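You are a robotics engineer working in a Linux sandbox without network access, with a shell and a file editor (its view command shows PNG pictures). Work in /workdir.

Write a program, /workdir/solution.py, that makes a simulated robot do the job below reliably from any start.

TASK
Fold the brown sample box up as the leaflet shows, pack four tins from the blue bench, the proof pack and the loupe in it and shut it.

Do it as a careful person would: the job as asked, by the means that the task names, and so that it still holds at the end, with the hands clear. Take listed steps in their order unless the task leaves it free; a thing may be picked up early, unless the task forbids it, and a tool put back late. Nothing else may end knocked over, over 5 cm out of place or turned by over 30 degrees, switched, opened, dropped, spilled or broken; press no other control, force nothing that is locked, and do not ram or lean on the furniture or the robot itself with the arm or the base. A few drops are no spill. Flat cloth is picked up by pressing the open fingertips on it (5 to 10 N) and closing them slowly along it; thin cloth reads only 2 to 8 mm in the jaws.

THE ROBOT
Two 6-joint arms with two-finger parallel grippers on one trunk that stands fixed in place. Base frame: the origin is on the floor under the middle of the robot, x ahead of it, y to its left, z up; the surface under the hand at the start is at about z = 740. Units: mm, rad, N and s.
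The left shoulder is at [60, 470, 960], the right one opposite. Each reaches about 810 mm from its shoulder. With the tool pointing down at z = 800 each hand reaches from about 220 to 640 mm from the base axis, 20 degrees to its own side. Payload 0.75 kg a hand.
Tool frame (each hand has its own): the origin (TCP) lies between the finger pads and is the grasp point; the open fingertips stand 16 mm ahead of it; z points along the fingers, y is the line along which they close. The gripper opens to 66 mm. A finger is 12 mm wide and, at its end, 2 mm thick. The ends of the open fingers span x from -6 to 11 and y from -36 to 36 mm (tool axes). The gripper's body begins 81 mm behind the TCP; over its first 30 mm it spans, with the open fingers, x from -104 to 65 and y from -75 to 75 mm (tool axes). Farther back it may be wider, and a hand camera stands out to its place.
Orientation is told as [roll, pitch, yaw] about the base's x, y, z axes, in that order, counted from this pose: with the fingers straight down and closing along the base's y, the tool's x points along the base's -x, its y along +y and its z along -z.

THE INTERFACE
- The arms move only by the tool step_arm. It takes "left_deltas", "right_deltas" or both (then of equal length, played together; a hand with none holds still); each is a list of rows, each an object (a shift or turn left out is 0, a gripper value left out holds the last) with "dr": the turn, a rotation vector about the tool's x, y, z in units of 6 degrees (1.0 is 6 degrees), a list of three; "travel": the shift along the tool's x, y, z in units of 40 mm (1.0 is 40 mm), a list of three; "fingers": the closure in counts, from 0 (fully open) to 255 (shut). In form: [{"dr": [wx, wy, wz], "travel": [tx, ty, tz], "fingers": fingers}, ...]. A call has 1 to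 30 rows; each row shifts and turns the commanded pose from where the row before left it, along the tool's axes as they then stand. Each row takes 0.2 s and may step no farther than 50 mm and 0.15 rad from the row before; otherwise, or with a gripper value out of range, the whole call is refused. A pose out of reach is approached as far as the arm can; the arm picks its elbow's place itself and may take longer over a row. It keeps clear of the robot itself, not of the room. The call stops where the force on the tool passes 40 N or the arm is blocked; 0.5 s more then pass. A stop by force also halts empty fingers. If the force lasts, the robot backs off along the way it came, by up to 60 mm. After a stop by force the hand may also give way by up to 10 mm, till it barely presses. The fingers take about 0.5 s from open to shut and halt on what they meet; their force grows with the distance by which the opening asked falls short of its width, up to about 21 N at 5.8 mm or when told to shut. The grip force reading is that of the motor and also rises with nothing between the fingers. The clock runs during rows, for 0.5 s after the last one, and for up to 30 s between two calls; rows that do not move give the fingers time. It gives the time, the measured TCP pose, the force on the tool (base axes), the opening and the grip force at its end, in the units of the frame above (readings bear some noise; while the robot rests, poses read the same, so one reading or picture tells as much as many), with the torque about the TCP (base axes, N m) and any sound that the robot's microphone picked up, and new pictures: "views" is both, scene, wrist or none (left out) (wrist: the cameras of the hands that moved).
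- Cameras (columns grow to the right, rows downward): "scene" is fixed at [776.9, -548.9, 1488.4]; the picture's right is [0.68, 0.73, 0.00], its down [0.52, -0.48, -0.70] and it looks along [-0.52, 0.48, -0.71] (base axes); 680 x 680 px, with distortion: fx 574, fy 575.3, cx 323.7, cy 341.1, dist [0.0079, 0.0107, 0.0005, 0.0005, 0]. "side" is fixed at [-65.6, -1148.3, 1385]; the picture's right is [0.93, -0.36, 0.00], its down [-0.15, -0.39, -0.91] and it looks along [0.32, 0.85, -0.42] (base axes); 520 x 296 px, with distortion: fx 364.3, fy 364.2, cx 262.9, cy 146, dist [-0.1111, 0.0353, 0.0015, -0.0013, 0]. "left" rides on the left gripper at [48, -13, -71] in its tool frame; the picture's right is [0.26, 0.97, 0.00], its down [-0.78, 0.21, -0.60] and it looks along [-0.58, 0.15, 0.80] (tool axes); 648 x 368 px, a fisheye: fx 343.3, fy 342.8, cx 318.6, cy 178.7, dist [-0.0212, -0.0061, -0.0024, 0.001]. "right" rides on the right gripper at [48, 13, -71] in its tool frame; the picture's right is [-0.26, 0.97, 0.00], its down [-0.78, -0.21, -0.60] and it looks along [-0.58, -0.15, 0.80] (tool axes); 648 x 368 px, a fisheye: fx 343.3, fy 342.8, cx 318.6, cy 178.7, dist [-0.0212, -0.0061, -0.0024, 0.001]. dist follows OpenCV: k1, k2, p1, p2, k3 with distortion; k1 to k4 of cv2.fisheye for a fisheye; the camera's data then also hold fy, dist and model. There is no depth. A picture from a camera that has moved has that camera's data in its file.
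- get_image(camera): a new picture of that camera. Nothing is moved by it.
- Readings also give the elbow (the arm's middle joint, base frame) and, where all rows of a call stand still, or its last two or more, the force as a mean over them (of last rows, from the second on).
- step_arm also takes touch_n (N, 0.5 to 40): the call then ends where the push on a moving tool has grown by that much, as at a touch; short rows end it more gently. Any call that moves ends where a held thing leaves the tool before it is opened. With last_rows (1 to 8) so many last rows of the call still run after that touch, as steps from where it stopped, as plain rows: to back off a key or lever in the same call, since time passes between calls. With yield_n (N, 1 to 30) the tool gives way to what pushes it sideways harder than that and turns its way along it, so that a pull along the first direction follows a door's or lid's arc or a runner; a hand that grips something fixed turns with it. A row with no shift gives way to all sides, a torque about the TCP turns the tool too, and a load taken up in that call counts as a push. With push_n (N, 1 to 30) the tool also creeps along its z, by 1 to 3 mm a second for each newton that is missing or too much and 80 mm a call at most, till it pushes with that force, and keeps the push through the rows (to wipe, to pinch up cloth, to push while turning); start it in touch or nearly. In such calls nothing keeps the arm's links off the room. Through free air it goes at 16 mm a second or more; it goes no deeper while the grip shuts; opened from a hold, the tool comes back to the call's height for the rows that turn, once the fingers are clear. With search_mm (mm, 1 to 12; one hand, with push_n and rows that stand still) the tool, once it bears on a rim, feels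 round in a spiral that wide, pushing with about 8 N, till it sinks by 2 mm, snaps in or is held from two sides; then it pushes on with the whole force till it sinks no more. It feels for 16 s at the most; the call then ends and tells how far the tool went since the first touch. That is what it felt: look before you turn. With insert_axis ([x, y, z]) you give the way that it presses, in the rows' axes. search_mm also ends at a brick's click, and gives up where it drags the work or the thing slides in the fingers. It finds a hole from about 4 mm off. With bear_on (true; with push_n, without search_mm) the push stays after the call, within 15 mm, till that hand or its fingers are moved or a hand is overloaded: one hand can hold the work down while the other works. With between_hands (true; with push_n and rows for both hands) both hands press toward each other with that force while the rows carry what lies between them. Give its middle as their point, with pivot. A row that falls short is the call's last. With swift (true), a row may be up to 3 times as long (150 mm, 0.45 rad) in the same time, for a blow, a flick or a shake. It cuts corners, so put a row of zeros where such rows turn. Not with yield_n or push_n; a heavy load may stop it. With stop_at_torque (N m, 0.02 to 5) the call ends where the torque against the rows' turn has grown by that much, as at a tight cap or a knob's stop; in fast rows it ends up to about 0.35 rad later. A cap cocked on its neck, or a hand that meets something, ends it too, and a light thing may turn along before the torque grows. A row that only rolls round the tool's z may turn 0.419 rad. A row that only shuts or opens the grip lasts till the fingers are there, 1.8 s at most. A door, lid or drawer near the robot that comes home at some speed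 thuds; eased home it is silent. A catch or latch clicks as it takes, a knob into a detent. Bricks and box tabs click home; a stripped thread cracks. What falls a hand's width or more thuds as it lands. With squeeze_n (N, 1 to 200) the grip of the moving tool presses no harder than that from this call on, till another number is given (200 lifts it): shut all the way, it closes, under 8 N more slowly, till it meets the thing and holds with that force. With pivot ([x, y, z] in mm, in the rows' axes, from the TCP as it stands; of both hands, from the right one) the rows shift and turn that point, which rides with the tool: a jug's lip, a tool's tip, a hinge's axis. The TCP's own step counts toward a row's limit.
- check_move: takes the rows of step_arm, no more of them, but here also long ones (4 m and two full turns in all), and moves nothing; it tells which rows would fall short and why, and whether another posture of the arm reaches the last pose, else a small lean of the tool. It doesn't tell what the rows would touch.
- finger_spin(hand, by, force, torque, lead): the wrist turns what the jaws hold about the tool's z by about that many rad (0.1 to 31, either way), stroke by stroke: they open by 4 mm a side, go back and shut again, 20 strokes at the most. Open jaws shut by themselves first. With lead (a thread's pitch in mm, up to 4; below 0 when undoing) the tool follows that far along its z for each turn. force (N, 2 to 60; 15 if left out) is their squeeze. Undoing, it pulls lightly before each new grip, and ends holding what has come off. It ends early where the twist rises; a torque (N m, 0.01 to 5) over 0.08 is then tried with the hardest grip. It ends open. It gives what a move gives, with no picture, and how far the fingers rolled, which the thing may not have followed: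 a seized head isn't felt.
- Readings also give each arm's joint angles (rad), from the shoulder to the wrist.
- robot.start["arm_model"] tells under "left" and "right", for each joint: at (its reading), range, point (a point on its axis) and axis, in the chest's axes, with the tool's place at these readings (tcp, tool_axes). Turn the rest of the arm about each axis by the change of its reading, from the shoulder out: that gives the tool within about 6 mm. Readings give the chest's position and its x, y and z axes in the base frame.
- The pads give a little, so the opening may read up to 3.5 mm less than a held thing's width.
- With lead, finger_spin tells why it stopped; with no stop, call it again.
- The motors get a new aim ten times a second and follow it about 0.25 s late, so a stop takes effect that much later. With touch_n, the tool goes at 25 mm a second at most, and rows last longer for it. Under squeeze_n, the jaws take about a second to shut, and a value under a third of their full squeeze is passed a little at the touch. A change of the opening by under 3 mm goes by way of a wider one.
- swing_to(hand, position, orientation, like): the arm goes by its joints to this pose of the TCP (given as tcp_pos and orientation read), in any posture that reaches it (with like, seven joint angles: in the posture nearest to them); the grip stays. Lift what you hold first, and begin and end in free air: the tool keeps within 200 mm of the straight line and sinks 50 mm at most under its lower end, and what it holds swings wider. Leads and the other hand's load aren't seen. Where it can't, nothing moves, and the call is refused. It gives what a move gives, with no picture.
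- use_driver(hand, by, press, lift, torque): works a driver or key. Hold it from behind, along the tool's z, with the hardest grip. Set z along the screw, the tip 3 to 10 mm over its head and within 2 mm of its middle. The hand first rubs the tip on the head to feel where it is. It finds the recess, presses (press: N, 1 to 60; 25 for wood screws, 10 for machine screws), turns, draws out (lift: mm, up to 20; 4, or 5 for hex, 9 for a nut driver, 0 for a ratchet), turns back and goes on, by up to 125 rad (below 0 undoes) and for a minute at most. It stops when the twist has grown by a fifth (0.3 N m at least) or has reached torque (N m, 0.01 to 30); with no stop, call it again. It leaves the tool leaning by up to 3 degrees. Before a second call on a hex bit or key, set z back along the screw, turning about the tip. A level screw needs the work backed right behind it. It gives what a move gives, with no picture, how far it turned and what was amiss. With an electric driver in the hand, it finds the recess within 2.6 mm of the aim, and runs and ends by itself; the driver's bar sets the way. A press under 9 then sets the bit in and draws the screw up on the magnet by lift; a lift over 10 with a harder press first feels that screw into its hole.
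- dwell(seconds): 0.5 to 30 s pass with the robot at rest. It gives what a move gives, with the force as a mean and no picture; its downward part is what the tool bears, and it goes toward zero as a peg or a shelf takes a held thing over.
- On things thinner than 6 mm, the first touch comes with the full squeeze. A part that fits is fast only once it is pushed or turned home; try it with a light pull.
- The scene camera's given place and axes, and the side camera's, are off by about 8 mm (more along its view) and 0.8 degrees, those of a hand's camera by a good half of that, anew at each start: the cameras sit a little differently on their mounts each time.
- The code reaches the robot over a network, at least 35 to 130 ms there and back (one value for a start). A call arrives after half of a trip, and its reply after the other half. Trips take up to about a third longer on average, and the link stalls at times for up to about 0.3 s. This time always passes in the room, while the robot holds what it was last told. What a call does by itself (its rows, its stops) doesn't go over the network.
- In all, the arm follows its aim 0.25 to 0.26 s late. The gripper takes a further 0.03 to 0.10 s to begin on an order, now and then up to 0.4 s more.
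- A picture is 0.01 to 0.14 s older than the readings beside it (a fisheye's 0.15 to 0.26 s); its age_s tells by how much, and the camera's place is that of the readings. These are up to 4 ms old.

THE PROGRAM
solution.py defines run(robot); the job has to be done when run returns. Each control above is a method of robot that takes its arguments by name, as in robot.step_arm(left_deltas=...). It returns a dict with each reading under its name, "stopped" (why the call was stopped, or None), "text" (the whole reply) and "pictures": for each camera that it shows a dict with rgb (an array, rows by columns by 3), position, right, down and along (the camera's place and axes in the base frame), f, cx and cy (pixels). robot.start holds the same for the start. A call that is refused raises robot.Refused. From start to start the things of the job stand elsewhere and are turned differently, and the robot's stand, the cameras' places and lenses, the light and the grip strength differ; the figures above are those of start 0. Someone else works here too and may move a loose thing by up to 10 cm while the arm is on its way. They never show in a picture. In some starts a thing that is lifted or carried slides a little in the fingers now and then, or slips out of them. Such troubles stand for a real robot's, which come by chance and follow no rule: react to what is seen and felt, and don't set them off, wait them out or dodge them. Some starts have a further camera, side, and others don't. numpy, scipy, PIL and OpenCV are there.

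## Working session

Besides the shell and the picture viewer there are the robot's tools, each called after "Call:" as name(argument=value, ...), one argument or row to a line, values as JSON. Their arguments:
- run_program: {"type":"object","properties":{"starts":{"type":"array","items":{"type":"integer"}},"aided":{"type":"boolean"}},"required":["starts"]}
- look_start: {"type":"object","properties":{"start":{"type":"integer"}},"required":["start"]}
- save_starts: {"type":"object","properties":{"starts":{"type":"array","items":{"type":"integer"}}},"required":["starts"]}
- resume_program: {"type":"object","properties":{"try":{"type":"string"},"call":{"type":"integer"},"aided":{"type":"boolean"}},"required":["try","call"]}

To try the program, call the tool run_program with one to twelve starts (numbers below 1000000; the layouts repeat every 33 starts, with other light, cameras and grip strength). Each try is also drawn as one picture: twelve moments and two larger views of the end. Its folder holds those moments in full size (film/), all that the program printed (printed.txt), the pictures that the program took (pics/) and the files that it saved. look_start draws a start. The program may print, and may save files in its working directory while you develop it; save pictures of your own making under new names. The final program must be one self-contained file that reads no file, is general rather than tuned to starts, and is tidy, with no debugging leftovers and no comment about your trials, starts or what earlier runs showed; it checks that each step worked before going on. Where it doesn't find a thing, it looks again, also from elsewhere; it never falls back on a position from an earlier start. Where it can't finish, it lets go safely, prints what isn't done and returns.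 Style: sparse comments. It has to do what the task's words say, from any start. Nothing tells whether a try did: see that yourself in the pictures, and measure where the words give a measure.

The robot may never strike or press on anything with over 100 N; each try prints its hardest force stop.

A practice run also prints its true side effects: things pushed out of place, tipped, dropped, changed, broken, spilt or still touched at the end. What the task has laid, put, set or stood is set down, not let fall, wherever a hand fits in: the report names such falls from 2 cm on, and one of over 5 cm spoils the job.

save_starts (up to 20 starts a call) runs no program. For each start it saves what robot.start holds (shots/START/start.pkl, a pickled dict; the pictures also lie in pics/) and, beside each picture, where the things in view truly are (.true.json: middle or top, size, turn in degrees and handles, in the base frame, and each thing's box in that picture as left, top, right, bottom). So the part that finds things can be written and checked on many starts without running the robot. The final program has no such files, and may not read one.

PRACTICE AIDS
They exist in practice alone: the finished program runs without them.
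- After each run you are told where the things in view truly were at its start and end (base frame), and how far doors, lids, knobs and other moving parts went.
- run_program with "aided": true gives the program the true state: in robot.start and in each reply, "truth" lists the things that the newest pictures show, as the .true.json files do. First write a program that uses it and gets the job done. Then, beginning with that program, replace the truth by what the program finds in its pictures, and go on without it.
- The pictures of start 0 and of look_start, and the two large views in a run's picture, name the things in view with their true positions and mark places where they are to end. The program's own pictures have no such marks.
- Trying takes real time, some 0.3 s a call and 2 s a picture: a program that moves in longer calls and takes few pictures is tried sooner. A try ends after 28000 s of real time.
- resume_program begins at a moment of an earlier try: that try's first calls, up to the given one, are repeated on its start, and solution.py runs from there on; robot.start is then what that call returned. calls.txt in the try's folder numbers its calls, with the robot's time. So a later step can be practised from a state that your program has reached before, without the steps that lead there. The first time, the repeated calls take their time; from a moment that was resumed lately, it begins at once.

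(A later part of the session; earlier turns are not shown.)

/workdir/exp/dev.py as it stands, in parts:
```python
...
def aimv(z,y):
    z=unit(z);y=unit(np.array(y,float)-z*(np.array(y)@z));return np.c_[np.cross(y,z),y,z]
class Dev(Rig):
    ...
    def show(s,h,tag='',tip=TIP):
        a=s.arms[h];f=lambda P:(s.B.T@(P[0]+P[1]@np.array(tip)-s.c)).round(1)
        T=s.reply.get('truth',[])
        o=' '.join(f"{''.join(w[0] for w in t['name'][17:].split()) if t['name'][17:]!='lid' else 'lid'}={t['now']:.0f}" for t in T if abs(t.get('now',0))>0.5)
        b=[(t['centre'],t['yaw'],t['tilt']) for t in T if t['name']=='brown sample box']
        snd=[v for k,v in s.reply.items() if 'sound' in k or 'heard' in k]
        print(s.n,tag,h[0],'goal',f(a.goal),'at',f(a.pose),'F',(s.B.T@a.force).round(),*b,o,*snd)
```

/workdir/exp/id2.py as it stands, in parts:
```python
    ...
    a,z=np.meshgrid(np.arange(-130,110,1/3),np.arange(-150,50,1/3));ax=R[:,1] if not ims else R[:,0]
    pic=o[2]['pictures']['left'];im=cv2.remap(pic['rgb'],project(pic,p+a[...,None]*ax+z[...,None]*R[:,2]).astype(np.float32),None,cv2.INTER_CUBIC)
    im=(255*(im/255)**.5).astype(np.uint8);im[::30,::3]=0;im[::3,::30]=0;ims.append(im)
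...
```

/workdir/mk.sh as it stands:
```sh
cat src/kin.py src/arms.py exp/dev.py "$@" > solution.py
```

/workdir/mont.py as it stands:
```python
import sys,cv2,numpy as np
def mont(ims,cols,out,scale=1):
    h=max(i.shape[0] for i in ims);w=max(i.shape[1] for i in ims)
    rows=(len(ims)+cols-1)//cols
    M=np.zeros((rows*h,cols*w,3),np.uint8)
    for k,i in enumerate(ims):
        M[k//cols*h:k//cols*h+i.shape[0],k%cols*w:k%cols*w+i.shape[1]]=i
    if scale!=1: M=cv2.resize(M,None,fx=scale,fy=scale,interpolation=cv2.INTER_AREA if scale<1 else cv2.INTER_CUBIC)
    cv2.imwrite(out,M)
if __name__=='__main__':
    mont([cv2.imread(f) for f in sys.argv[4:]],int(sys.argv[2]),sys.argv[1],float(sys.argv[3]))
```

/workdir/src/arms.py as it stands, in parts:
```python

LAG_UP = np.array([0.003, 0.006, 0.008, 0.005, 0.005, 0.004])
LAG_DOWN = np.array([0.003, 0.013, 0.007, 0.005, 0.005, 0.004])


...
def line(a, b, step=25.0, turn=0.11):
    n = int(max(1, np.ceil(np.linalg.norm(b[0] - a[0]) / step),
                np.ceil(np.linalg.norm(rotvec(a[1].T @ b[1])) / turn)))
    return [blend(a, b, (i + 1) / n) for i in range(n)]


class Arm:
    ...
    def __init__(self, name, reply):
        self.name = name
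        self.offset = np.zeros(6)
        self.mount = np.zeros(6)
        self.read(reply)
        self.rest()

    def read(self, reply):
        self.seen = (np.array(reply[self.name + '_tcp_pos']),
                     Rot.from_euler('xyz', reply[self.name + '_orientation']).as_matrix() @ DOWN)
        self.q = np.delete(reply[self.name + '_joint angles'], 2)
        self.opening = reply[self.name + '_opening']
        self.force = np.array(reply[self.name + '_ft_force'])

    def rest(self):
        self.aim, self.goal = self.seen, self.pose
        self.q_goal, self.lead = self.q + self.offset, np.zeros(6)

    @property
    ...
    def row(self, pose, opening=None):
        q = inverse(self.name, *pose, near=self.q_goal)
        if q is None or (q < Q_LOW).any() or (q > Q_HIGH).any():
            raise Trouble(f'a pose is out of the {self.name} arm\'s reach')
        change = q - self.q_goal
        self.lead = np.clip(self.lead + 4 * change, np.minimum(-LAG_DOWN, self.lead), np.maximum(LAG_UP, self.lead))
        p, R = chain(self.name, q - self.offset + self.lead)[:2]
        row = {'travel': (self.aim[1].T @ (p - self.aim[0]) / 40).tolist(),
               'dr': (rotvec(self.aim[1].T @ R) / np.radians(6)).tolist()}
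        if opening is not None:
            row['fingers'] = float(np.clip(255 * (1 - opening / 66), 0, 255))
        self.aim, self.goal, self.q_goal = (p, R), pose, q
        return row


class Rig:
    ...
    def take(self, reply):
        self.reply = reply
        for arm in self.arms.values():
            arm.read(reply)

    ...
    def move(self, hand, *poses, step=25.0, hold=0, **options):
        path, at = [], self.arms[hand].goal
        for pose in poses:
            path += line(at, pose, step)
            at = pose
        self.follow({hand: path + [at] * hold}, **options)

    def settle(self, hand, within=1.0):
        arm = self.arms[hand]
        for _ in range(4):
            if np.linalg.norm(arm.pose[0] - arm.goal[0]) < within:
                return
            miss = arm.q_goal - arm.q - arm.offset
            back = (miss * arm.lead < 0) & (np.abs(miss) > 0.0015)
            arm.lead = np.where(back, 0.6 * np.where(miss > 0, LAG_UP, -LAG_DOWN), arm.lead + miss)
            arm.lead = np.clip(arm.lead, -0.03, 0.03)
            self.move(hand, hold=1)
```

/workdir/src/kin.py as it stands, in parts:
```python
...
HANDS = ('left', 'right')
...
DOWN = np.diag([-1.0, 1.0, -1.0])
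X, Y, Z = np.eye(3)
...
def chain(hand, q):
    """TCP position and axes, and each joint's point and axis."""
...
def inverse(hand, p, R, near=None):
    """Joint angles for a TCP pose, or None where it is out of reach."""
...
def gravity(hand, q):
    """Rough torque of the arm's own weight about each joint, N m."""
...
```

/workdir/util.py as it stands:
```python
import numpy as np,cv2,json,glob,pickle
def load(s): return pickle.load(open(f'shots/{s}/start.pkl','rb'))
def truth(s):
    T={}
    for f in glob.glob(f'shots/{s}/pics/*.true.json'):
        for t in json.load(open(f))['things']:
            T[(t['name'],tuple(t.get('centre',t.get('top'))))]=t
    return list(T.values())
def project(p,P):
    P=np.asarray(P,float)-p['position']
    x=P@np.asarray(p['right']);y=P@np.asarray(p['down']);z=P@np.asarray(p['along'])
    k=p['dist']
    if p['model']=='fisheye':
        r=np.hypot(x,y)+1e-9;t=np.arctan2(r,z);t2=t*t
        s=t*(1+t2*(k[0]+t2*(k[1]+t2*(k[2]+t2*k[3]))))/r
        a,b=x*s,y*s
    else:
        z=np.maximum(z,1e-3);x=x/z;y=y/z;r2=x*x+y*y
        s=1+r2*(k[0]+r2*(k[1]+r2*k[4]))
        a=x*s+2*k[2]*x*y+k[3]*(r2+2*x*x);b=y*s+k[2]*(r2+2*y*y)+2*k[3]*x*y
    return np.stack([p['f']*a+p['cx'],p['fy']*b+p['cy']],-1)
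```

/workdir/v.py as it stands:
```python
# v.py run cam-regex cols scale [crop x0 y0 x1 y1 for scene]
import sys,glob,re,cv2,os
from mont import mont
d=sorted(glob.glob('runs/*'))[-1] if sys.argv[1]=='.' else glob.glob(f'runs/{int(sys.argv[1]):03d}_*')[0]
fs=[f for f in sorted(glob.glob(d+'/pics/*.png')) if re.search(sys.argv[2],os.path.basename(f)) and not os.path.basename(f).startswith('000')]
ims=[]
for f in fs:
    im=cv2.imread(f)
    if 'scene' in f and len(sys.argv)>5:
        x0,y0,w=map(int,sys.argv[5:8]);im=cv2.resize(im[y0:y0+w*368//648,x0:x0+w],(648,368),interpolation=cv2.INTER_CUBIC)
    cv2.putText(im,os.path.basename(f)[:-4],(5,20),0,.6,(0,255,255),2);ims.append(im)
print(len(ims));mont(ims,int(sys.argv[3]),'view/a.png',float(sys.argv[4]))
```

```bash
cd /workdir; cat > exp/id3.py <<'E'
exec(open('src/kin.py').read());import pickle
from util import *
np.set_printoptions(suppress=True,linewidth=170)
pose=lambda l,h:(np.array(l[h+'_tcp_pos']),Rot.from_euler('xyz',l[h+'_orientation']).as_matrix()@DOWN)
for st in(24,8):
  L=pickle.load(open(f'runs/006_start{st}/log.pkl','rb'));s0=load(st)
  for h in HANDS:
    M0=pose(s0,h);q0=inverse(h,*M0);G0=gravity(h,q0)
    D=[(chain(h,o[1])[:2],np.sign(o[2]),(inverse(h,*pose(o[4],h))+np.delete(o[4][h+'_joint angles'],2))/2,gravity(h,o[1]),o[4]) for o in L if o[0]==h and o[3]==5]
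    def res(x,raw=False):
        sag=np.r_[0,x[:4]/1000,0];C0=chain(h,q0-sag*G0)[:2];T=C0[1]@M0[1].T;r=[]
        for (p,R),s,q,G,l in D:
            qc=inverse(h,C0[0]+T@(p-M0[0]),T@R)
            e=(q-qc-sag*G)*1000
            r.append(e if raw else e+s*(x[4:10]+np.r_[0,x[10]*G[1],0,0,0,0]))
        return np.array(r) if raw else np.r_[np.ravel(r),x[:4]/10]
    r=least_squares(res,np.zeros(11));print(st,h,'sag',r.x[:4].round(1),'lag',r.x[4:].round(1),'rms',r.fun[:-4].reshape(-1,6).std(0).round(1))
    E=res(r.x,True)/1000;A=[];b=[]
    for e,d in zip(E,D):
        p,R,pt,ax=chain(h,d[2]);Jv=np.cross(ax,p-pt)/1000;A.append(np.linalg.pinv(Jv)*e);b.append(d[4][h+'_ft_force'])
    A=np.vstack(A);b=np.ravel(b);k=np.linalg.lstsq(A[:,:5],b,rcond=None)[0];print('   kp',k.round(),np.std(A[:,:5]@k-b).round(2),b.std().round(2))
E
python3 - < exp/id3.py
```

```text
24 left sag [3.1 3.  2.9 7. ] lag [2.6 2.2 5.  3.3 2.8 3.  1.5] rms [2.1 3.  4.5 3.1 4.2 3.4]
   kp [ -3. 155. 270. -35.  91.] 3.59 5.61
24 right sag [ 1.4  2.2 10.7  8.1] lag [2.9 4.8 6.3 3.1 2.3 2.6 1.1] rms [1.7 2.2 3.2 4.6 3.  6.3]
   kp [ 16. 185. 205. 118. 109.] 3.63 5.31
8 left sag [ 1.8  3.   1.1 12.2] lag [2.  2.7 7.6 3.5 3.  2.9 1.5] rms [2.2 2.3 4.7 3.1 4.1 4.4]
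   kp [-24. 114. 394.  38. -44.] 2.89 6.78
8 right sag [ 1.8  2.   9.2 11.7] lag [2.  3.9 6.  5.  2.7 1.3 1.3] rms [2.1 2.5 3.6 4.3 3.5 6.5]
   kp [ 46. 175. 317. -11. 152.] 1.92 4.45
```

View /workdir/view/a.png

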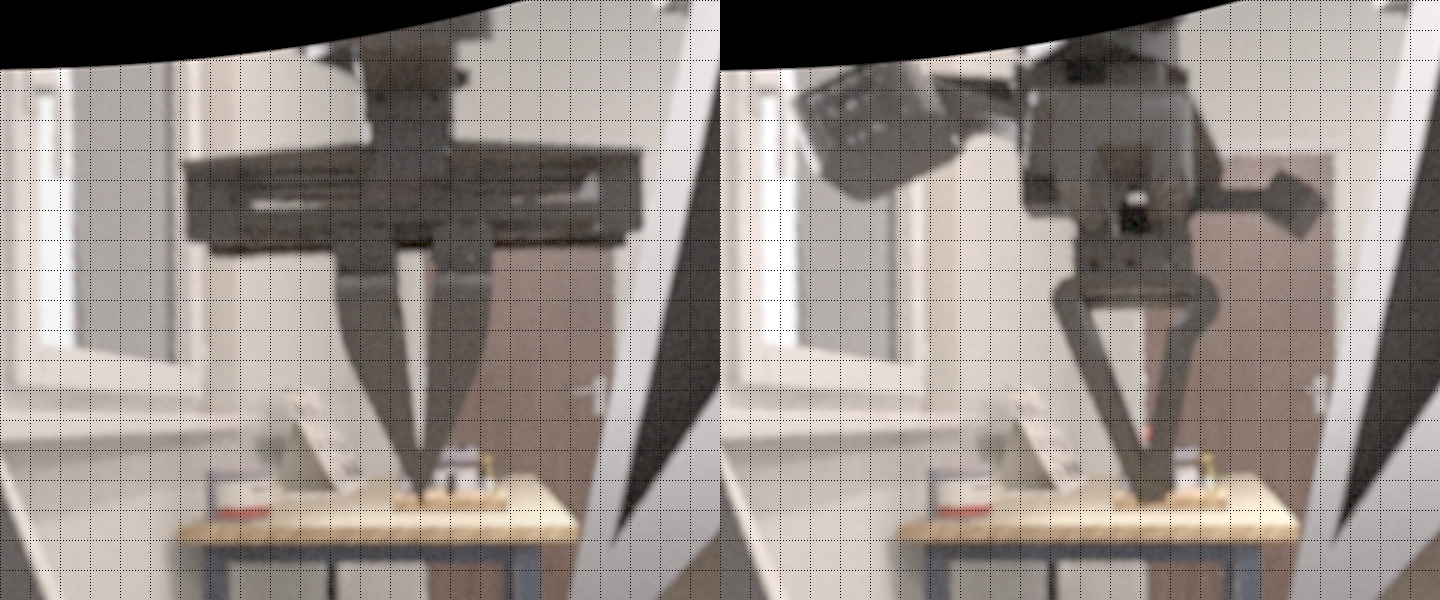

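```bash
cd /workdir
python3 - <<'E'
from util import *
from mont import mont
ims=[]
for s in (0,3,8,9,11,21,17,20,22,26,29,31):
    d=load(s);y,x=np.meshgrid(np.arange(600,-600,-2.),np.arange(900,50,-2.))
    p=d['pictures']['scene'];im=cv2.remap(p['rgb'][...,::-1],project(p,np.stack([x,y,x*0+740],-1)).astype(np.float32),None,cv2.INTER_LINEAR)
    im[::50,::4]=255;im[::4,::50]=255
    C=p['position']
    for xx,zz,col in((160,833,(0,0,255)),(160,793,(0,255,0))):
        P=np.array([[xx,-600,zz],[xx,600,zz]]);P=C+(P-C)*(740-C[2])/(zz-C[2]);cv2.line(im,*[(int((600-q[1])/2),int((900-q[0])/2)) for q in P],col,1)
    cv2.putText(im,str(s),(5,20),0,.7,(0,255,255),2);ims.append(im)
mont(ims,3,'view/a.png')
E
```

```text
(no output)
```

View /workdir/view/a.png

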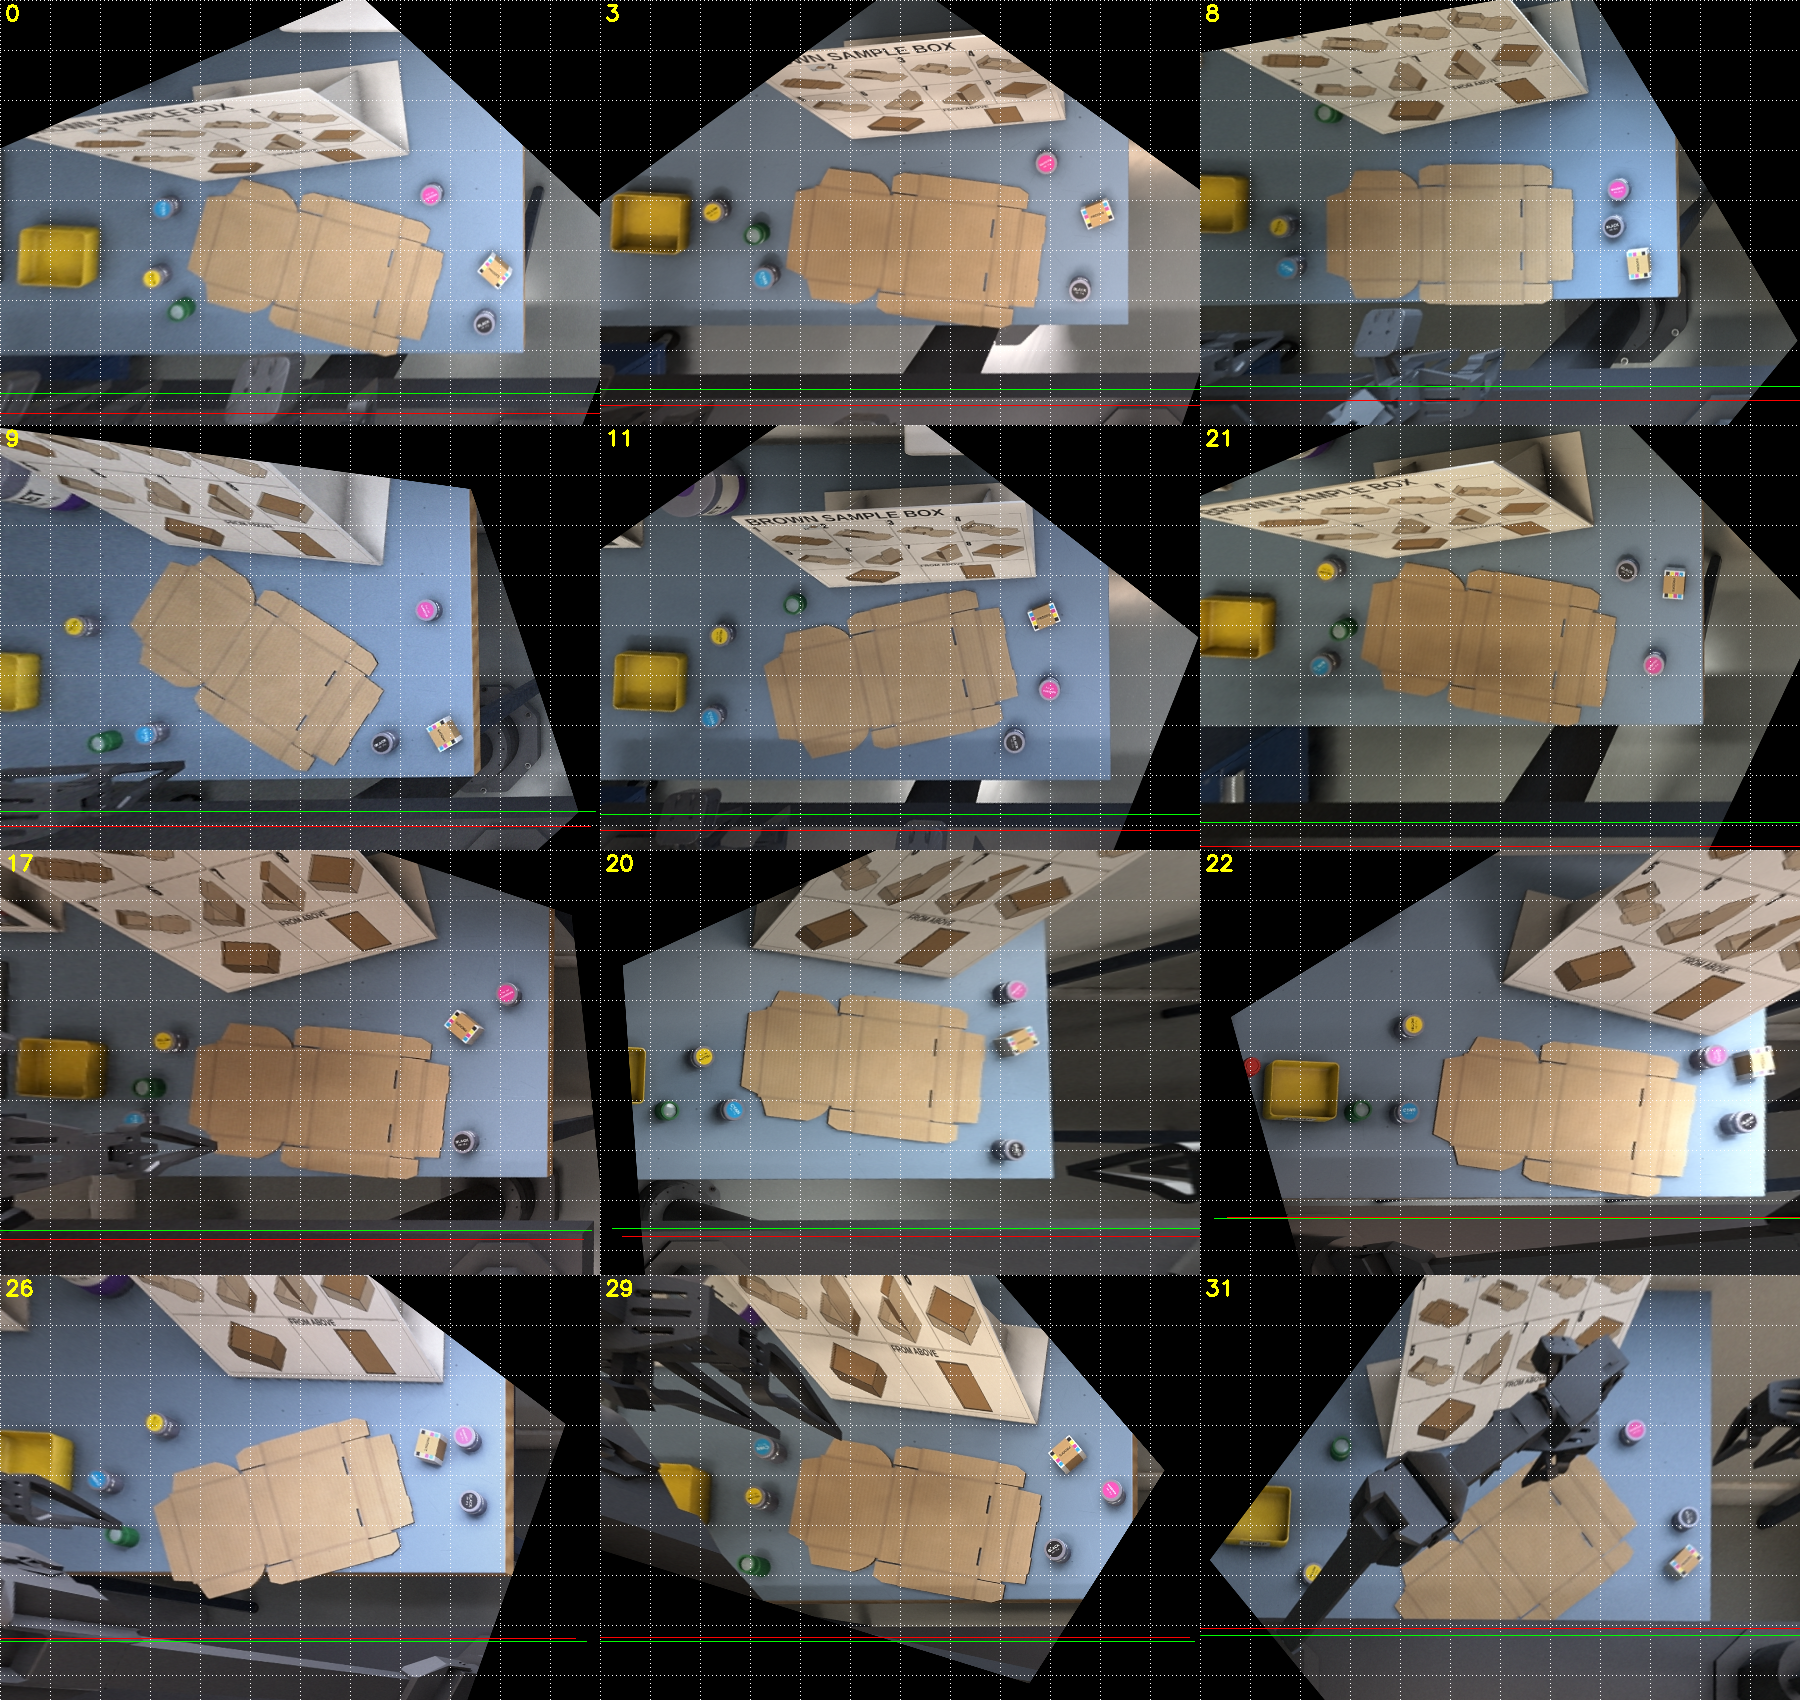

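```bash
cd /workdir
python3 - <<'E'
s=open('src/arms.py').read()
s=s.replace("""LAG_UP = np.array([0.003, 0.006, 0.008, 0.005, 0.005, 0.004])
LAG_DOWN = np.array([0.003, 0.013, 0.007, 0.005, 0.005, 0.004])
""","""STIFFNESS = np.array([43.0, 230, 230, 78, 45, 10])
SAG = np.array([0, 2.0, 2.5, 6, 10, 0]) / 1000
LAG = np.array([2.4, 3.4, 6.2, 3.7, 2.7, 2.5]) / 1000
LAG_BY_LOAD = np.array([0, 1.35, 0, 0, 0, 0]) / 1000
TIP = np.array([2.5, 0.0, 16.0])
""")
s=s.replace("""        self.read(reply)
        self.rest()
""","""        self.read(reply)
        self.aim = chain(name, inverse(name, *self.seen) - SAG * gravity(name, self.q))[:2]
        self.rest()
""")
s=s.replace("""        self.aim, self.goal = self.seen, self.pose
        self.q_goal, self.lead = self.q + self.offset, np.zeros(6)
""","""        self.goal, self.q_goal = self.pose, self.q + self.offset
        self.lead, self.trim, self.push = np.zeros(6), np.zeros(3), np.zeros(3)
""")
s=s.replace("""        q = inverse(self.name, *pose, near=self.q_goal)
""","""        q = inverse(self.name, pose[0] + self.trim, pose[1], near=self.q_goal)
""")
s=s.replace("""        change = q - self.q_goal
        self.lead = np.clip(self.lead + 4 * change, np.minimum(-LAG_DOWN, self.lead), np.maximum(LAG_UP, self.lead))
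        p, R = chain(self.name, q - self.offset + self.lead)[:2]
""","""        load = gravity(self.name, q)
        lag = LAG + LAG_BY_LOAD * np.abs(load)
        self.lead = np.clip(self.lead + (q - self.q_goal) / 0.002, -1, 1)
        points, axes = chain(self.name, q)[2:]
        torque = np.cross(axes, pose[0] + pose[1] @ TIP - points) @ self.push / 1000
        p, R = chain(self.name, q - self.offset + self.lead * lag - SAG * load + torque / STIFFNESS)[:2]
""")
s=s[:s.index("    def settle")]+'''    def settle(self, hand, within=1.2):
        arm = self.arms[hand]
        for _ in range(3):
            miss = arm.goal[0] - arm.pose[0]
            if np.linalg.norm(miss) < within:
                return
            arm.trim = np.clip(arm.trim + 0.8 * miss, -8, 8)
            self.move(hand, hold=1)

    def press(self, hand, force, **options):
        self.arms[hand].push = np.array(force, float)
        self.move(hand, hold=2, **options)
'''
open('src/arms.py','w').write(s)
E
cat > exp/e5.py <<'E'
def run(robot):
    g=Dev(robot)
    g.move('left',(np.array([330,200,1020.]),aimv([.3,-.8,-.6],[1,0,0])),opening=0)
    RL=aimv([0.2,-.5,-1],[1,0,0])
    g.move('left',g.P([30,60,40],RL));g.move('left',g.P([30,60,14],RL),step=8);g.show('left');g.settle('left');g.show('left')
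    g.move('left',g.P([30,60,3],RL),step=4);g.show('left');g.press('left',[0,0,-8]);g.show('left')
    RR=aimv([-.14,0,-1],[-1,0,0]);T=[2.5,-33,16]
    def to(p,tag='',**k): g.move('right',g.P(p,RR,T),**k);g.show('right',tag,T)
    to([150,-50,40]);to([150,-50,12],step=8);g.settle('right');g.show('right','',T)
    for z in (6,2,-2,-5): to([150,-50,z],step=3)
    for u in (146,142,138,134): to([u,-50,-3],step=2)
    for th,r in((5,38),(15,38),(30,38),(45,38),(60,38),(75,35),(90,35)):
        t=np.radians(th)
        to([96.3+r*np.cos(t),-50,1+r*np.sin(t)],th,step=2,views='wrist' if th in(15,90) else None)
    to([150,-50,40],step=4)
    g.take(robot.dwell(seconds=10));g.show('right')
    g.move('right',hold=1,views='both');g.show('right')
E
sh mk.sh exp/e5.py
```

```text
(no output)
```

Call:
run_program(
  starts=[24],
  aided=true,
)

```text
start 24: the program ran to its end; ended at 51 s after 28 calls; force stops 0; side effects: ink box is still touched; picture: runs/007_start24/film.png
truly, at the start (base frame, mm): brown sample box middle [358.0, -62.0, 741.0], turned -2.0 degrees; tin middle [462.0, -279.0, 749.0], turned -76.0 degrees; brown sample box inside top [358.0, -60.0, 743.0], turned -2.0 degrees; tin middle [549.0, -331.0, 749.0], turned 8.0 degrees; tin middle [270.0, 390.0, 749.0], turned 169.0 degrees; tin middle [610.0, 250.0, 749.0], turned -110.0 degrees; proof pack middle [386.0, -320.0, 749.0], turned 150.0 degrees; loupe middle [537.0, 337.0, 749.0], turned 175.0 degrees; brown sample box inner wall middle [353.0, -217.0, 741.0], turned to 0.0 degrees (shut 90.0, open 0.0); brown sample box wall top middle [354.0, -192.0, 741.0], turned to -0.0 degrees (shut 90.0, open 0.0); brown sample box front wall middle [355.0, -166.0, 741.0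], turned to -0.0 degrees (shut 90.0, open 0.0); brown sample box lid middle [363.0, 141.0, 741.0], turned to 0.0 degrees (shut 90.0, open 0.0); brown sample box left lid wing middle [254.0, 147.0, 741.0], turned to 0.0 degrees (shut 90.0, open 0.0); brown sample box back wall middle [360.0, 42.0, 741.0], turned to -0.0 degrees (shut 90.0, open 0.0); brown sample box right front ear middle [474.0, -172.0, 741.0], turned to -0.0 degrees (shut 90.0, open 0.0); brown sample box left back ear middle [242.0, 45.0, 741.0], turned to 0.0 degrees (shut 90.0, open 0.0)
truly, at the end (base frame, mm): brown sample box middle [357.0, -63.0, 741.0], turned -2.0 degrees; tin middle [462.0, -279.0, 749.0], turned -76.0 degrees; brown sample box inside top [357.0, -61.0, 743.0], turned -2.0 degrees; tin middle [549.0, -331.0, 749.0], turned 8.0 degrees; tin middle [270.0, 390.0, 749.0], turned 169.0 degrees; tin middle [610.0, 250.0, 749.0], turned -110.0 degrees; proof pack middle [386.0, -320.0, 749.0], turned 150.0 degrees; loupe middle [537.0, 337.0, 749.0], turned 175.0 degrees; brown sample box back wall middle [361.0, 42.0, 741.0], turned to 0.1 degrees (shut 90.0, open 0.0); brown sample box right side middle [476.0, -67.0, 742.0], turned to 1.3 degrees (shut 90.0, open 0.0); brown sample box right front ear middle [472.0, -173.0, 742.0], turned to -0.0 degrees (shut 90.0, open 0.0); brown sample box right back ear middle [479.0, 37.0, 742.0], turned to 0.1 degrees (shut 90.0, open 0.0); brown sample box lid middle [364.0, 141.0, 742.0], turned to -0.1 degrees (shut 90.0, open 0.0); brown sample box front wall middle [353.0, -167.0, 742.0], turned to -0.0 degrees (shut 90.0, open 0.0); brown sample box left back ear middle [242.0, 45.0, 742.0], turned to 0.1 degrees (shut 90.0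, open 0.0); brown sample box wall top middle [352.0, -193.0, 742.0], turned to -0.0 degrees (shut 90.0, open 0.0)
truly, parts that move: brown sample box inner wall turns from 90 (shut) to 0 (open) degrees: 0 at the start, 0 to 0 on the way, -0 at the end; brown sample box wall top turns from 90 (shut) to 0 (open) degrees: -0 at the start, -0 to -0 on the way, -0 at the end; brown sample box front wall turns from 90 (shut) to 0 (open) degrees: -0 at the start, -0 to -0 on the way, -0 at the end; brown sample box lid turns from 90 (shut) to 0 (open) degrees: 0 at the start, -0.1 to 0 on the way, -0.1 at the end; brown sample box left lid wing turns from 90 (shut) to 0 (open) degrees: 0 at the start, 0 to 0 on the way, 0 at the end; brown sample box back wall turns from 90 (shut) to 0 (open) degrees: -0 at the start, -0 to 0.1 on the way, 0.1 at the end; brown sample box right front ear turns from 90 (shut) to 0 (open) degrees: -0 at the start, -0 to -0 on the way, -0 at the end; brown sample box left back ear turns from 90 (shut) to 0 (open) degrees: 0 at the start, 0 to 0.1 on the way, 0.1 at the end
0) 
5  l goal [30. 60. 14.] at [30.  60.6 14.9] F [ 5. -5. -7.] ([358.0, -62.0, 741.0], -2.0, 0) 
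6  l goal [30. 60.  3.] at [29.9 59.6  4.2] F [-6.  6.  5.] ([358.0, -62.0, 741.0], -2.0, 0) 
7  l goal [30. 60.  3.] at [30.1 59.6  3.9] F [-5.  6. 13.] ([358.0, -62.0, 741.0], -2.0, 0) 
8  r goal [150. -50.  40.] at [147.6 -50.9  35.6] F [-14. -12.   2.] ([358.0, -62.0, 741.0], -2.0, 0) 
9  r goal [150. -50.  12.] at [147.5 -51.3   7.3] F [-2. -1.  4.] ([358.0, -62.0, 741.0], -2.0, 0) 
10  r goal [150. -50.  12.] at [149.3 -49.8  11.1] F [-15. -12.   3.] ([358.0, -62.0, 741.0], -2.0, 0) 
11  r goal [150. -50.   6.] at [149.2 -51.    4.3] F [-10.  -9.   3.] ([358.0, -62.0, 741.0], -2.0, 0) 
12  r goal [150. -50.   2.] at [150.6 -49.7   2.7] F [-4. -4.  5.] ([358.0, -62.0, 741.0], -2.0, 0) 
13  r goal [150. -50.  -2.] at [151.  -49.6   2.6] F [-6. -6. 10.] ([358.0, -62.0, 741.0], -2.0, 0) 
14  r goal [150. -50.  -5.] at [151.1 -49.6   2.2] F [-11.  -9.  13.] ([358.0, -62.0, 741.0], -2.0, 0) 
15  r goal [146. -50.  -3.] at [150.7 -49.4   2.5] F [16. 13. -3.] ([358.0, -62.0, 741.0], -2.0, 0) 
16  r goal [142. -50.  -3.] at [148.4 -50.8   2.5] F [17. 13. -3.] ([358.0, -62.0, 741.0], -2.0, 0) 
17  r goal [138. -50.  -3.] at [144.4 -52.1   2.5] F [18. 12. -3.] ([358.0, -62.0, 741.0], -2.0, 0) 
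18  r goal [134. -50.  -3.] at [141.6 -52.4   2.3] F [16. 12. -4.] ([358.0, -62.0, 741.0], -2.0, 0) 
19 5 r goal [134.2 -50.    4.3] at [138.5 -53.1   4.5] F [ 5.  3. -7.] ([357.0, -62.0, 741.0], -2.0, 0) rs=2
20 15 r goal [133.  -50.   10.8] at [133.7 -50.2  10.5] F [13. 11. -7.] ([357.0, -62.0, 741.0], -2.0, 0) rs=1
21 30 r goal [129.2 -50.   20. ] at [130.5 -50.4  20.7] F [13. 10. -6.] ([357.0, -62.0, 741.0], -2.0, 0) rs=1
22 45 r goal [123.2 -50.   27.9] at [125.2 -49.5  28.4] F [15. 13. -6.] ([357.0, -62.0, 741.0], -2.0, 0) rs=1
23 60 r goal [115.3 -50.   33.9] at [117.3 -50.   34.5] F [16. 13. -5.] ([357.0, -62.0, 741.0], -2.0, 0) rs=1
24 75 r goal [105.4 -50.   34.8] at [107.1 -49.5  35.7] F [14. 13. -5.] ([357.0, -62.0, 741.0], -2.0, 0) rs=1
25 90 r goal [ 96.3 -50.   36. ] at [ 98.3 -50.7  37.7] F [13. 11. -4.] ([357.0, -62.0, 741.0], -2.0, 0) rs=1
26  r goal [150. -50.  40.] at [151.7 -51.   40.3] F [-15. -13.   1.] ([357.0, -62.0, 741.0], -2.0, 0) rs=1
27  r goal [117.3 -50.   44.6] at [120.1 -51.   44.4] F [-8. -6.  2.] ([357.0, -63.0, 741.0], -2.0, 0) rs=1
28  r goal [117.3 -50.   44.6] at [120.1 -51.   44.3] F [-7. -6.  2.] ([357.0, -63.0, 741.0], -2.0, 0) rs=1
```

```bash
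cd /workdir; sed -i "s/b=\[(t\['centre'\],t\['yaw'\],t\['tilt'\]) for/b=['box %d %d %d y%d t%d'%(*t['centre'],t['yaw'],t['tilt']) for/" exp/dev.py
cat > exp/e6.py <<'E'
def run(robot):
    g=Dev(robot)
    g.move('left',(np.array([330,200,1020.]),aimv([.3,-.8,-.6],[1,0,0])),opening=0)
    g.move('right',(np.array([330,-300,950.]),DOWN))
    RL=aimv([0.2,-.6,-1],[1,0,0])
    g.move('left',g.P([-10,-55,40],RL));g.move('left',g.P([-10,-55,14],RL),step=8);g.settle('left')
    g.move('left',g.P([-10,-55,3],RL),step=4);g.press('left',[0,0,-8]);g.show('left')
    RR=aimv([0,1,-1],[0,1,0]);T=[2.5,-33,16]
    def to(p,tag='',**k): g.move('right',g.P(p,RR,T),**k);g.show('right',tag,T)
    to([-10,-188,50]);to([-10,-188,14],step=8);g.settle('right')
    for z in (4,-1): to([-10,-188,z],step=3)
    for v in (-180,-176,-172,-168,-164,-160): to([-10,v,-1],step=2,views='wrist' if v in(-180,-160) else None)
    for z in (3,7,12,20): to([-10,-160,z],step=2)
    to([-10,-140,30],step=3,views='both')
    to([-10,-110,35],step=3)
    to([-10,-85,35],step=3,views='both')
    to([-10,-170,35],step=5)
    g.take(robot.dwell(seconds=10));g.show('right')
    g.move('right',hold=1,views='both');g.show('right')
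E
sh mk.sh exp/e6.py
```

```text
(no output)
```

Call:
run_program(
  starts=[24],
  aided=true,
)

```text
start 24: the program crashed; ended at 26 s after 18 calls; force stops 1, the hardest at 40 N; side effects: ink box is still touched; picture: runs/008_start24/film.png
truly, at the start (base frame, mm): brown sample box middle [358.0, -62.0, 741.0], turned -2.0 degrees; tin middle [462.0, -279.0, 749.0], turned -76.0 degrees; brown sample box inside top [358.0, -60.0, 743.0], turned -2.0 degrees; tin middle [549.0, -331.0, 749.0], turned 8.0 degrees; tin middle [270.0, 390.0, 749.0], turned 169.0 degrees; tin middle [610.0, 250.0, 749.0], turned -110.0 degrees; proof pack middle [386.0, -320.0, 749.0], turned 150.0 degrees; loupe middle [537.0, 337.0, 749.0], turned 175.0 degrees; brown sample box inner wall middle [353.0, -217.0, 741.0], turned to 0.0 degrees (shut 90.0, open 0.0); brown sample box wall top middle [354.0, -192.0, 741.0], turned to -0.0 degrees (shut 90.0, open 0.0); brown sample box front wall middle [355.0, -166.0, 741.0], turned to -0.0 degrees (shut 90.0, open 0.0); brown sample box lid middle [363.0, 141.0, 741.0], turned to 0.0 degrees (shut 90.0, open 0.0); brown sample box left lid wing middle [254.0, 147.0, 741.0], turned to 0.0 degrees (shut 90.0, open 0.0); brown sample box back wall middle [360.0, 42.0, 741.0], turned to -0.0 degrees (shut 90.0, open 0.0); brown sample box right front ear middle [474.0, -172.0, 741.0], turned to -0.0 degrees (shut 90.0, open 0.0); brown sample box left back ear middle [242.0, 45.0, 741.0], turned to 0.0 degrees (shut 90.0, open 0.0)
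truly, at the end (base frame, mm): brown sample box middle [358.0, -62.0, 741.0], turned -2.0 degrees; tin middle [462.0, -279.0, 749.0], turned -76.0 degrees; brown sample box inside top [358.0, -60.0, 743.0], turned -2.0 degrees; tin middle [549.0, -331.0, 749.0], turned 8.0 degrees; tin middle [270.0, 390.0, 749.0], turned 169.0 degrees; tin middle [610.0, 250.0, 749.0], turned -110.0 degrees; proof pack middle [386.0, -320.0, 749.0], turned 150.0 degrees; loupe middle [537.0, 337.0, 749.0], turned 175.0 degrees; brown sample box inner wall middle [353.0, -218.0, 742.0], turned to -0.0 degrees (shut 90.0, open 0.0); brown sample box wall top middle [354.0, -192.0, 742.0], turned to -0.0 degrees (shut 90.0, open 0.0); brown sample box front wall middle [355.0, -166.0, 742.0], turned to 0.0 degrees (shut 90.0, open 0.0); brown sample box left side middle [239.0, -59.0, 742.0], turned to 0.0 degrees (shut 90.0, open 0.0); brown sample box left front ear middle [236.0, -166.0, 742.0], turned to 0.0 degrees (shut 90.0, open 0.0); brown sample box right side middle [477.0, -65.0, 742.0], turned to 0.0 degrees (shut 90.0, open 0.0); brown sample box right front ear middle [474.0, -172.0, 742.0], turned to 0.0 degrees (shut 90.0, open 0.0); brown sample box back wall middle [361.0, 42.0, 742.0], turned to 0.0 degrees (shut 90.0, open 0.0)
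truly, parts that move: brown sample box inner wall turns from 90 (shut) to 0 (open) degrees: 0 at the start, 0 to 0 on the way, -0 at the end; brown sample box wall top turns from 90 (shut) to 0 (open) degrees: -0 at the start, -0 to -0 on the way, -0 at the end; brown sample box front wall turns from 90 (shut) to 0 (open) degrees: -0 at the start, -0 to -0 on the way, 0 at the end; brown sample box lid turns from 90 (shut) to 0 (open) degrees: 0 at the start, 0 to 0 on the way, 0 at the end; brown sample box left lid wing turns from 90 (shut) to 0 (open) degrees: 0 at the start, 0 to 0 on the way, 0 at the end; brown sample box back wall turns from 90 (shut) to 0 (open) degrees: -0 at the start, -0 to -0 on the way, 0 at the end; brown sample box right front ear turns from 90 (shut) to 0 (open) degrees: -0 at the start, -0 to -0 on the way, 0 at the end; brown sample box left back ear turns from 90 (shut) to 0 (open) degrees: 0 at the start, 0 to 0 on the way, 0 at the end
9  l goal [-10. -55.   3.] at [ -8.2 -54.    3.3] F [ 0. -0. 13.] box 358 -62 741 y-2 t0 
10  r goal [ -10. -188.   50.] at [ -12.1 -189.7   48.3] F [0. 1. 4.] box 358 -62 741 y-2 t0 
11  r goal [ -10. -188.   14.] at [ -11.9 -189.4   12.1] F [-5. -3.  4.] box 358 -62 741 y-2 t0 
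15  r goal [ -10. -188.    4.] at [ -11.5 -187.6    4.3] F [-6. -3.  6.] box 358 -62 741 y-2 t0 
16  r goal [ -10. -188.   -1.] at [ -11.3 -187.6    2.9] F [-9. -7. 18.] box 358 -62 741 y-2 t0 
17  r goal [ -10. -180.   -1.] at [ -10.7 -187.2    2.9] F [-15. -18.  26.] box 358 -62 741 y-2 t0 
Traceback (most recent call last):
  File "solution.py", line 226, in run
    for v in (-180,-176,-172,-168,-164,-160): to([-10,v,-1],step=2,views='wrist' if v in(-180,-160) else None)
                                              ~~^^^^^^^^^^^^^^^^^^^^^^^^^^^^^^^^^^^^^^^^^^^^^^^^^^^^^^^^^^^^^^
  File "solution.py", line 223, in to
    def to(p,tag='',**k): g.move('right',g.P(p,RR,T),**k);g.show('right',tag,T)
                          ~~~~~~^^^^^^^^^^^^^^^^^^^^^^^^^
  File "solution.py", line 179, in move
    self.follow({hand: path + [at] * hold}, **options)
    ~~~~~~~~~~~^^^^^^^^^^^^^^^^^^^^^^^^^^^^^^^^^^^^^^^
  File "solution.py", line 172, in follow
    raise Trouble(self.reply['stopped'] or short[0])
<run_path>.Trouble: stopped in row 3 (right hand): the force on the tool passed its limit at 40 N (the readings are from after the stop); the commanded pose is now the measured one
```

```bash
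cd /workdir
sed -i "s/'F',(s.B.T@a.force).round(),/'F',(s.B.T@a.force).round(),'w',a.opening,/" exp/dev.py
cat > exp/e7.py <<'E'
def run(robot):
    g=Dev(robot);a=g.arms['right']
    g.move('left',(np.array([300,300,1020.]),DOWN),opening=0)
    def pose(I,phi,w):
        return g.P(I,aimv([np.sin(phi),0,-np.cos(phi)],[-1,0,0]),[2.5,w/2,16])
    def show(t=''):
        g.show('right',t,[2.5,a.opening/2,16]);print('      roll',np.degrees(np.arcsin(-a.pose[1][2,1])).round(1),'grip',g.reply['right_grasp_force'])
    ph=-2/66
    g.move('right',pose([80,-40,40],ph,66));g.move('right',pose([80,-40,16],ph,66),step=8);g.settle('right')
    g.move('right',pose([80,-40,5],ph,66),step=4);g.press('right',[0,0,-8],views='wrist');show()
    g.move('right',pose([80,-40,5],ph,60),step=1,opening=0,squeeze_n=4,hold=3,views='wrist');show()
    arm=a.opening-44.3
    for th in(5,12,25,40,55,70):
        t=np.radians(th);d=np.array([arm+44.3*np.cos(t),44.3*np.sin(t)-2])
        g.move('right',pose([80,-40,5],np.arctan2(d[1],d[0]),np.hypot(*d)),step=1.5,views='wrist' if th in(25,70) else None);show(th)
    g.move('right',opening=66,hold=2);show()
    g.take(robot.dwell(seconds=10));show()
    g.move('right',hold=1,views='both');show()
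E
sh mk.sh exp/e7.py
```

```text
(no output)
```

Call:
run_program(
  starts=[24],
  aided=true,
)

```text
start 24: the program ran to its end; ended at 35 s after 18 calls; force stops 0; side effects: ink box is still touched; picture: runs/009_start24/film.png
truly, at the start (base frame, mm): brown sample box middle [358.0, -62.0, 741.0], turned -2.0 degrees; tin middle [462.0, -279.0, 749.0], turned -76.0 degrees; brown sample box inside top [358.0, -60.0, 743.0], turned -2.0 degrees; tin middle [549.0, -331.0, 749.0], turned 8.0 degrees; tin middle [270.0, 390.0, 749.0], turned 169.0 degrees; tin middle [610.0, 250.0, 749.0], turned -110.0 degrees; proof pack middle [386.0, -320.0, 749.0], turned 150.0 degrees; loupe middle [537.0, 337.0, 749.0], turned 175.0 degrees; brown sample box inner wall middle [353.0, -217.0, 741.0], turned to 0.0 degrees (shut 90.0, open 0.0); brown sample box wall top middle [354.0, -192.0, 741.0], turned to -0.0 degrees (shut 90.0, open 0.0); brown sample box front wall middle [355.0, -166.0, 741.0], turned to -0.0 degrees (shut 90.0, open 0.0); brown sample box lid middle [363.0, 141.0, 741.0], turned to 0.0 degrees (shut 90.0, open 0.0); brown sample box left lid wing middle [254.0, 147.0, 741.0], turned to 0.0 degrees (shut 90.0, open 0.0); brown sample box back wall middle [360.0, 42.0, 741.0], turned to -0.0 degrees (shut 90.0, open 0.0); brown sample box right front ear middle [474.0, -172.0, 741.0], turned to -0.0 degrees (shut 90.0, open 0.0); brown sample box left back ear middle [242.0, 45.0, 741.0], turned to 0.0 degrees (shut 90.0, open 0.0)
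truly, at the end (base frame, mm): brown sample box middle [369.0, -64.0, 741.0], turned 0.0 degrees; tin middle [462.0, -279.0, 749.0], turned -76.0 degrees; brown sample box inside top [369.0, -63.0, 743.0], turned 0.0 degrees; tin middle [549.0, -331.0, 749.0], turned 8.0 degrees; tin middle [270.0, 390.0, 749.0], turned 169.0 degrees; tin middle [610.0, 250.0, 749.0], turned -110.0 degrees; proof pack middle [386.0, -320.0, 749.0], turned 150.0 degrees; loupe middle [537.0, 337.0, 749.0], turned 175.0 degrees; brown sample box right side middle [488.0, -65.0, 742.0], turned to 0.6 degrees (shut 90.0, open 0.0); brown sample box right front ear middle [487.0, -171.0, 742.0], turned to 0.0 degrees (shut 90.0, open 0.0); brown sample box front wall middle [368.0, -169.0, 742.0], turned to 0.0 degrees (shut 90.0, open 0.0); brown sample box wall top middle [368.0, -195.0, 742.0], turned to -0.0 degrees (shut 90.0, open 0.0); brown sample box inner wall middle [368.0, -220.0, 742.0], turned to -0.0 degrees (shut 90.0, open 0.0); brown sample box right back ear middle [488.0, 39.0, 742.0], turned to 0.0 degrees (shut 90.0, open 0.0); brown sample box back wall middle [369.0, 40.0, 741.0], turned to 0.0 degrees (shut 90.0, open 0.0); brown sample box left side middle [249.0, -64.0, 742.0], turned to 0.0 degrees (shut 90.0, open 0.0)
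truly, parts that move: brown sample box inner wall turns from 90 (shut) to 0 (open) degrees: 0 at the start, 0 to 0 on the way, -0 at the end; brown sample box wall top turns from 90 (shut) to 0 (open) degrees: -0 at the start, -0 to -0 on the way, -0 at the end; brown sample box front wall turns from 90 (shut) to 0 (open) degrees: -0 at the start, -0 to -0 on the way, 0 at the end; brown sample box lid turns from 90 (shut) to 0 (open) degrees: 0 at the start, 0 to 0 on the way, 0 at the end; brown sample box left lid wing turns from 90 (shut) to 0 (open) degrees: 0 at the start, 0 to 0 on the way, 0 at the end; brown sample box back wall turns from 90 (shut) to 0 (open) degrees: -0 at the start, -0 to -0 on the way, 0 at the end; brown sample box right front ear turns from 90 (shut) to 0 (open) degrees: -0 at the start, -0 to -0 on the way, 0 at the end; brown sample box left back ear turns from 90 (shut) to 0 (open) degrees: 0 at the start, 0 to 0 on the way, 0 at the end
8  r goal [ 80.2 -40.    5. ] at [ 79.6 -40.2   4.6] F [-5. -4. 15.] w 65.6 box 358 -62 741 y-2 t0 
      roll -2.0 grip 0.1
9  r goal [ 79.9 -40.    5. ] at [ 79.4 -40.2   4.7] F [13. 12.  1.] w 60.2 box 358 -62 741 y-2 t0 
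      roll -2.0 grip 5.5
10 5 r goal [ 80.1 -40.    5. ] at [ 79.5 -40.8   4.7] F [11. 12.  2.] w 59.8 box 358 -62 741 y-2 t0 rs=5
      roll 1.4 grip 4.3
11 12 r goal [ 87.8 -40.    6. ] at [ 83.4 -40.8   5. ] F [8. 9. 3.] w 43.9 box 360 -63 741 y-1 t0 rs=1
      roll 6.3 grip 1.0
12 25 r goal [ 97.6 -40.   10.2] at [ 91.2 -40.7   5.6] F [ 6.  8. -3.] w 21.8 box 366 -63 742 y0 t0 rs=1
      roll 15.8 grip 0.0
13 40 r goal [104.9 -40.   18.2] at [100.1 -46.2   5.6] F [ 9. 11. -6.] w 0.0 box 369 -65 741 y0 t0 rs=1
      roll 26.6 grip 0.1
14 55 r goal [100.7 -40.   22.1] at [ 95.8 -45.9   9.6] F [ 6.  8. -6.] w 0.0 box 369 -65 741 y0 t0 rs=1
      roll 38.1 grip 0.1
15 70 r goal [ 95.5 -40.   24.8] at [ 90.3 -44.8  10.1] F [1. 2. 2.] w 0.0 box 369 -65 741 y0 t0 rs=1
      roll 50.0 grip 0.0
16  r goal [ 76.  -40.   -0.1] at [ 85.5 -44.6   5.6] F [ 2. -4. 18.] w 63.2 box 369 -65 741 y0 t0 rs=1
      roll 52.5 grip 0.0
17  r goal [ 75.9 -40.   -0.2] at [ 85.1 -44.6   5.5] F [ 3. -3. 18.] w 63.6 box 369 -64 741 y0 t0 rs=1
      roll 52.5 grip 0.1
18  r goal [ 75.9 -40.   -0.2] at [ 85.1 -44.6   5.5] F [ 3. -3. 18.] w 63.6 box 369 -64 741 y0 t0 rs=1
      roll 52.5 grip 0.0
```

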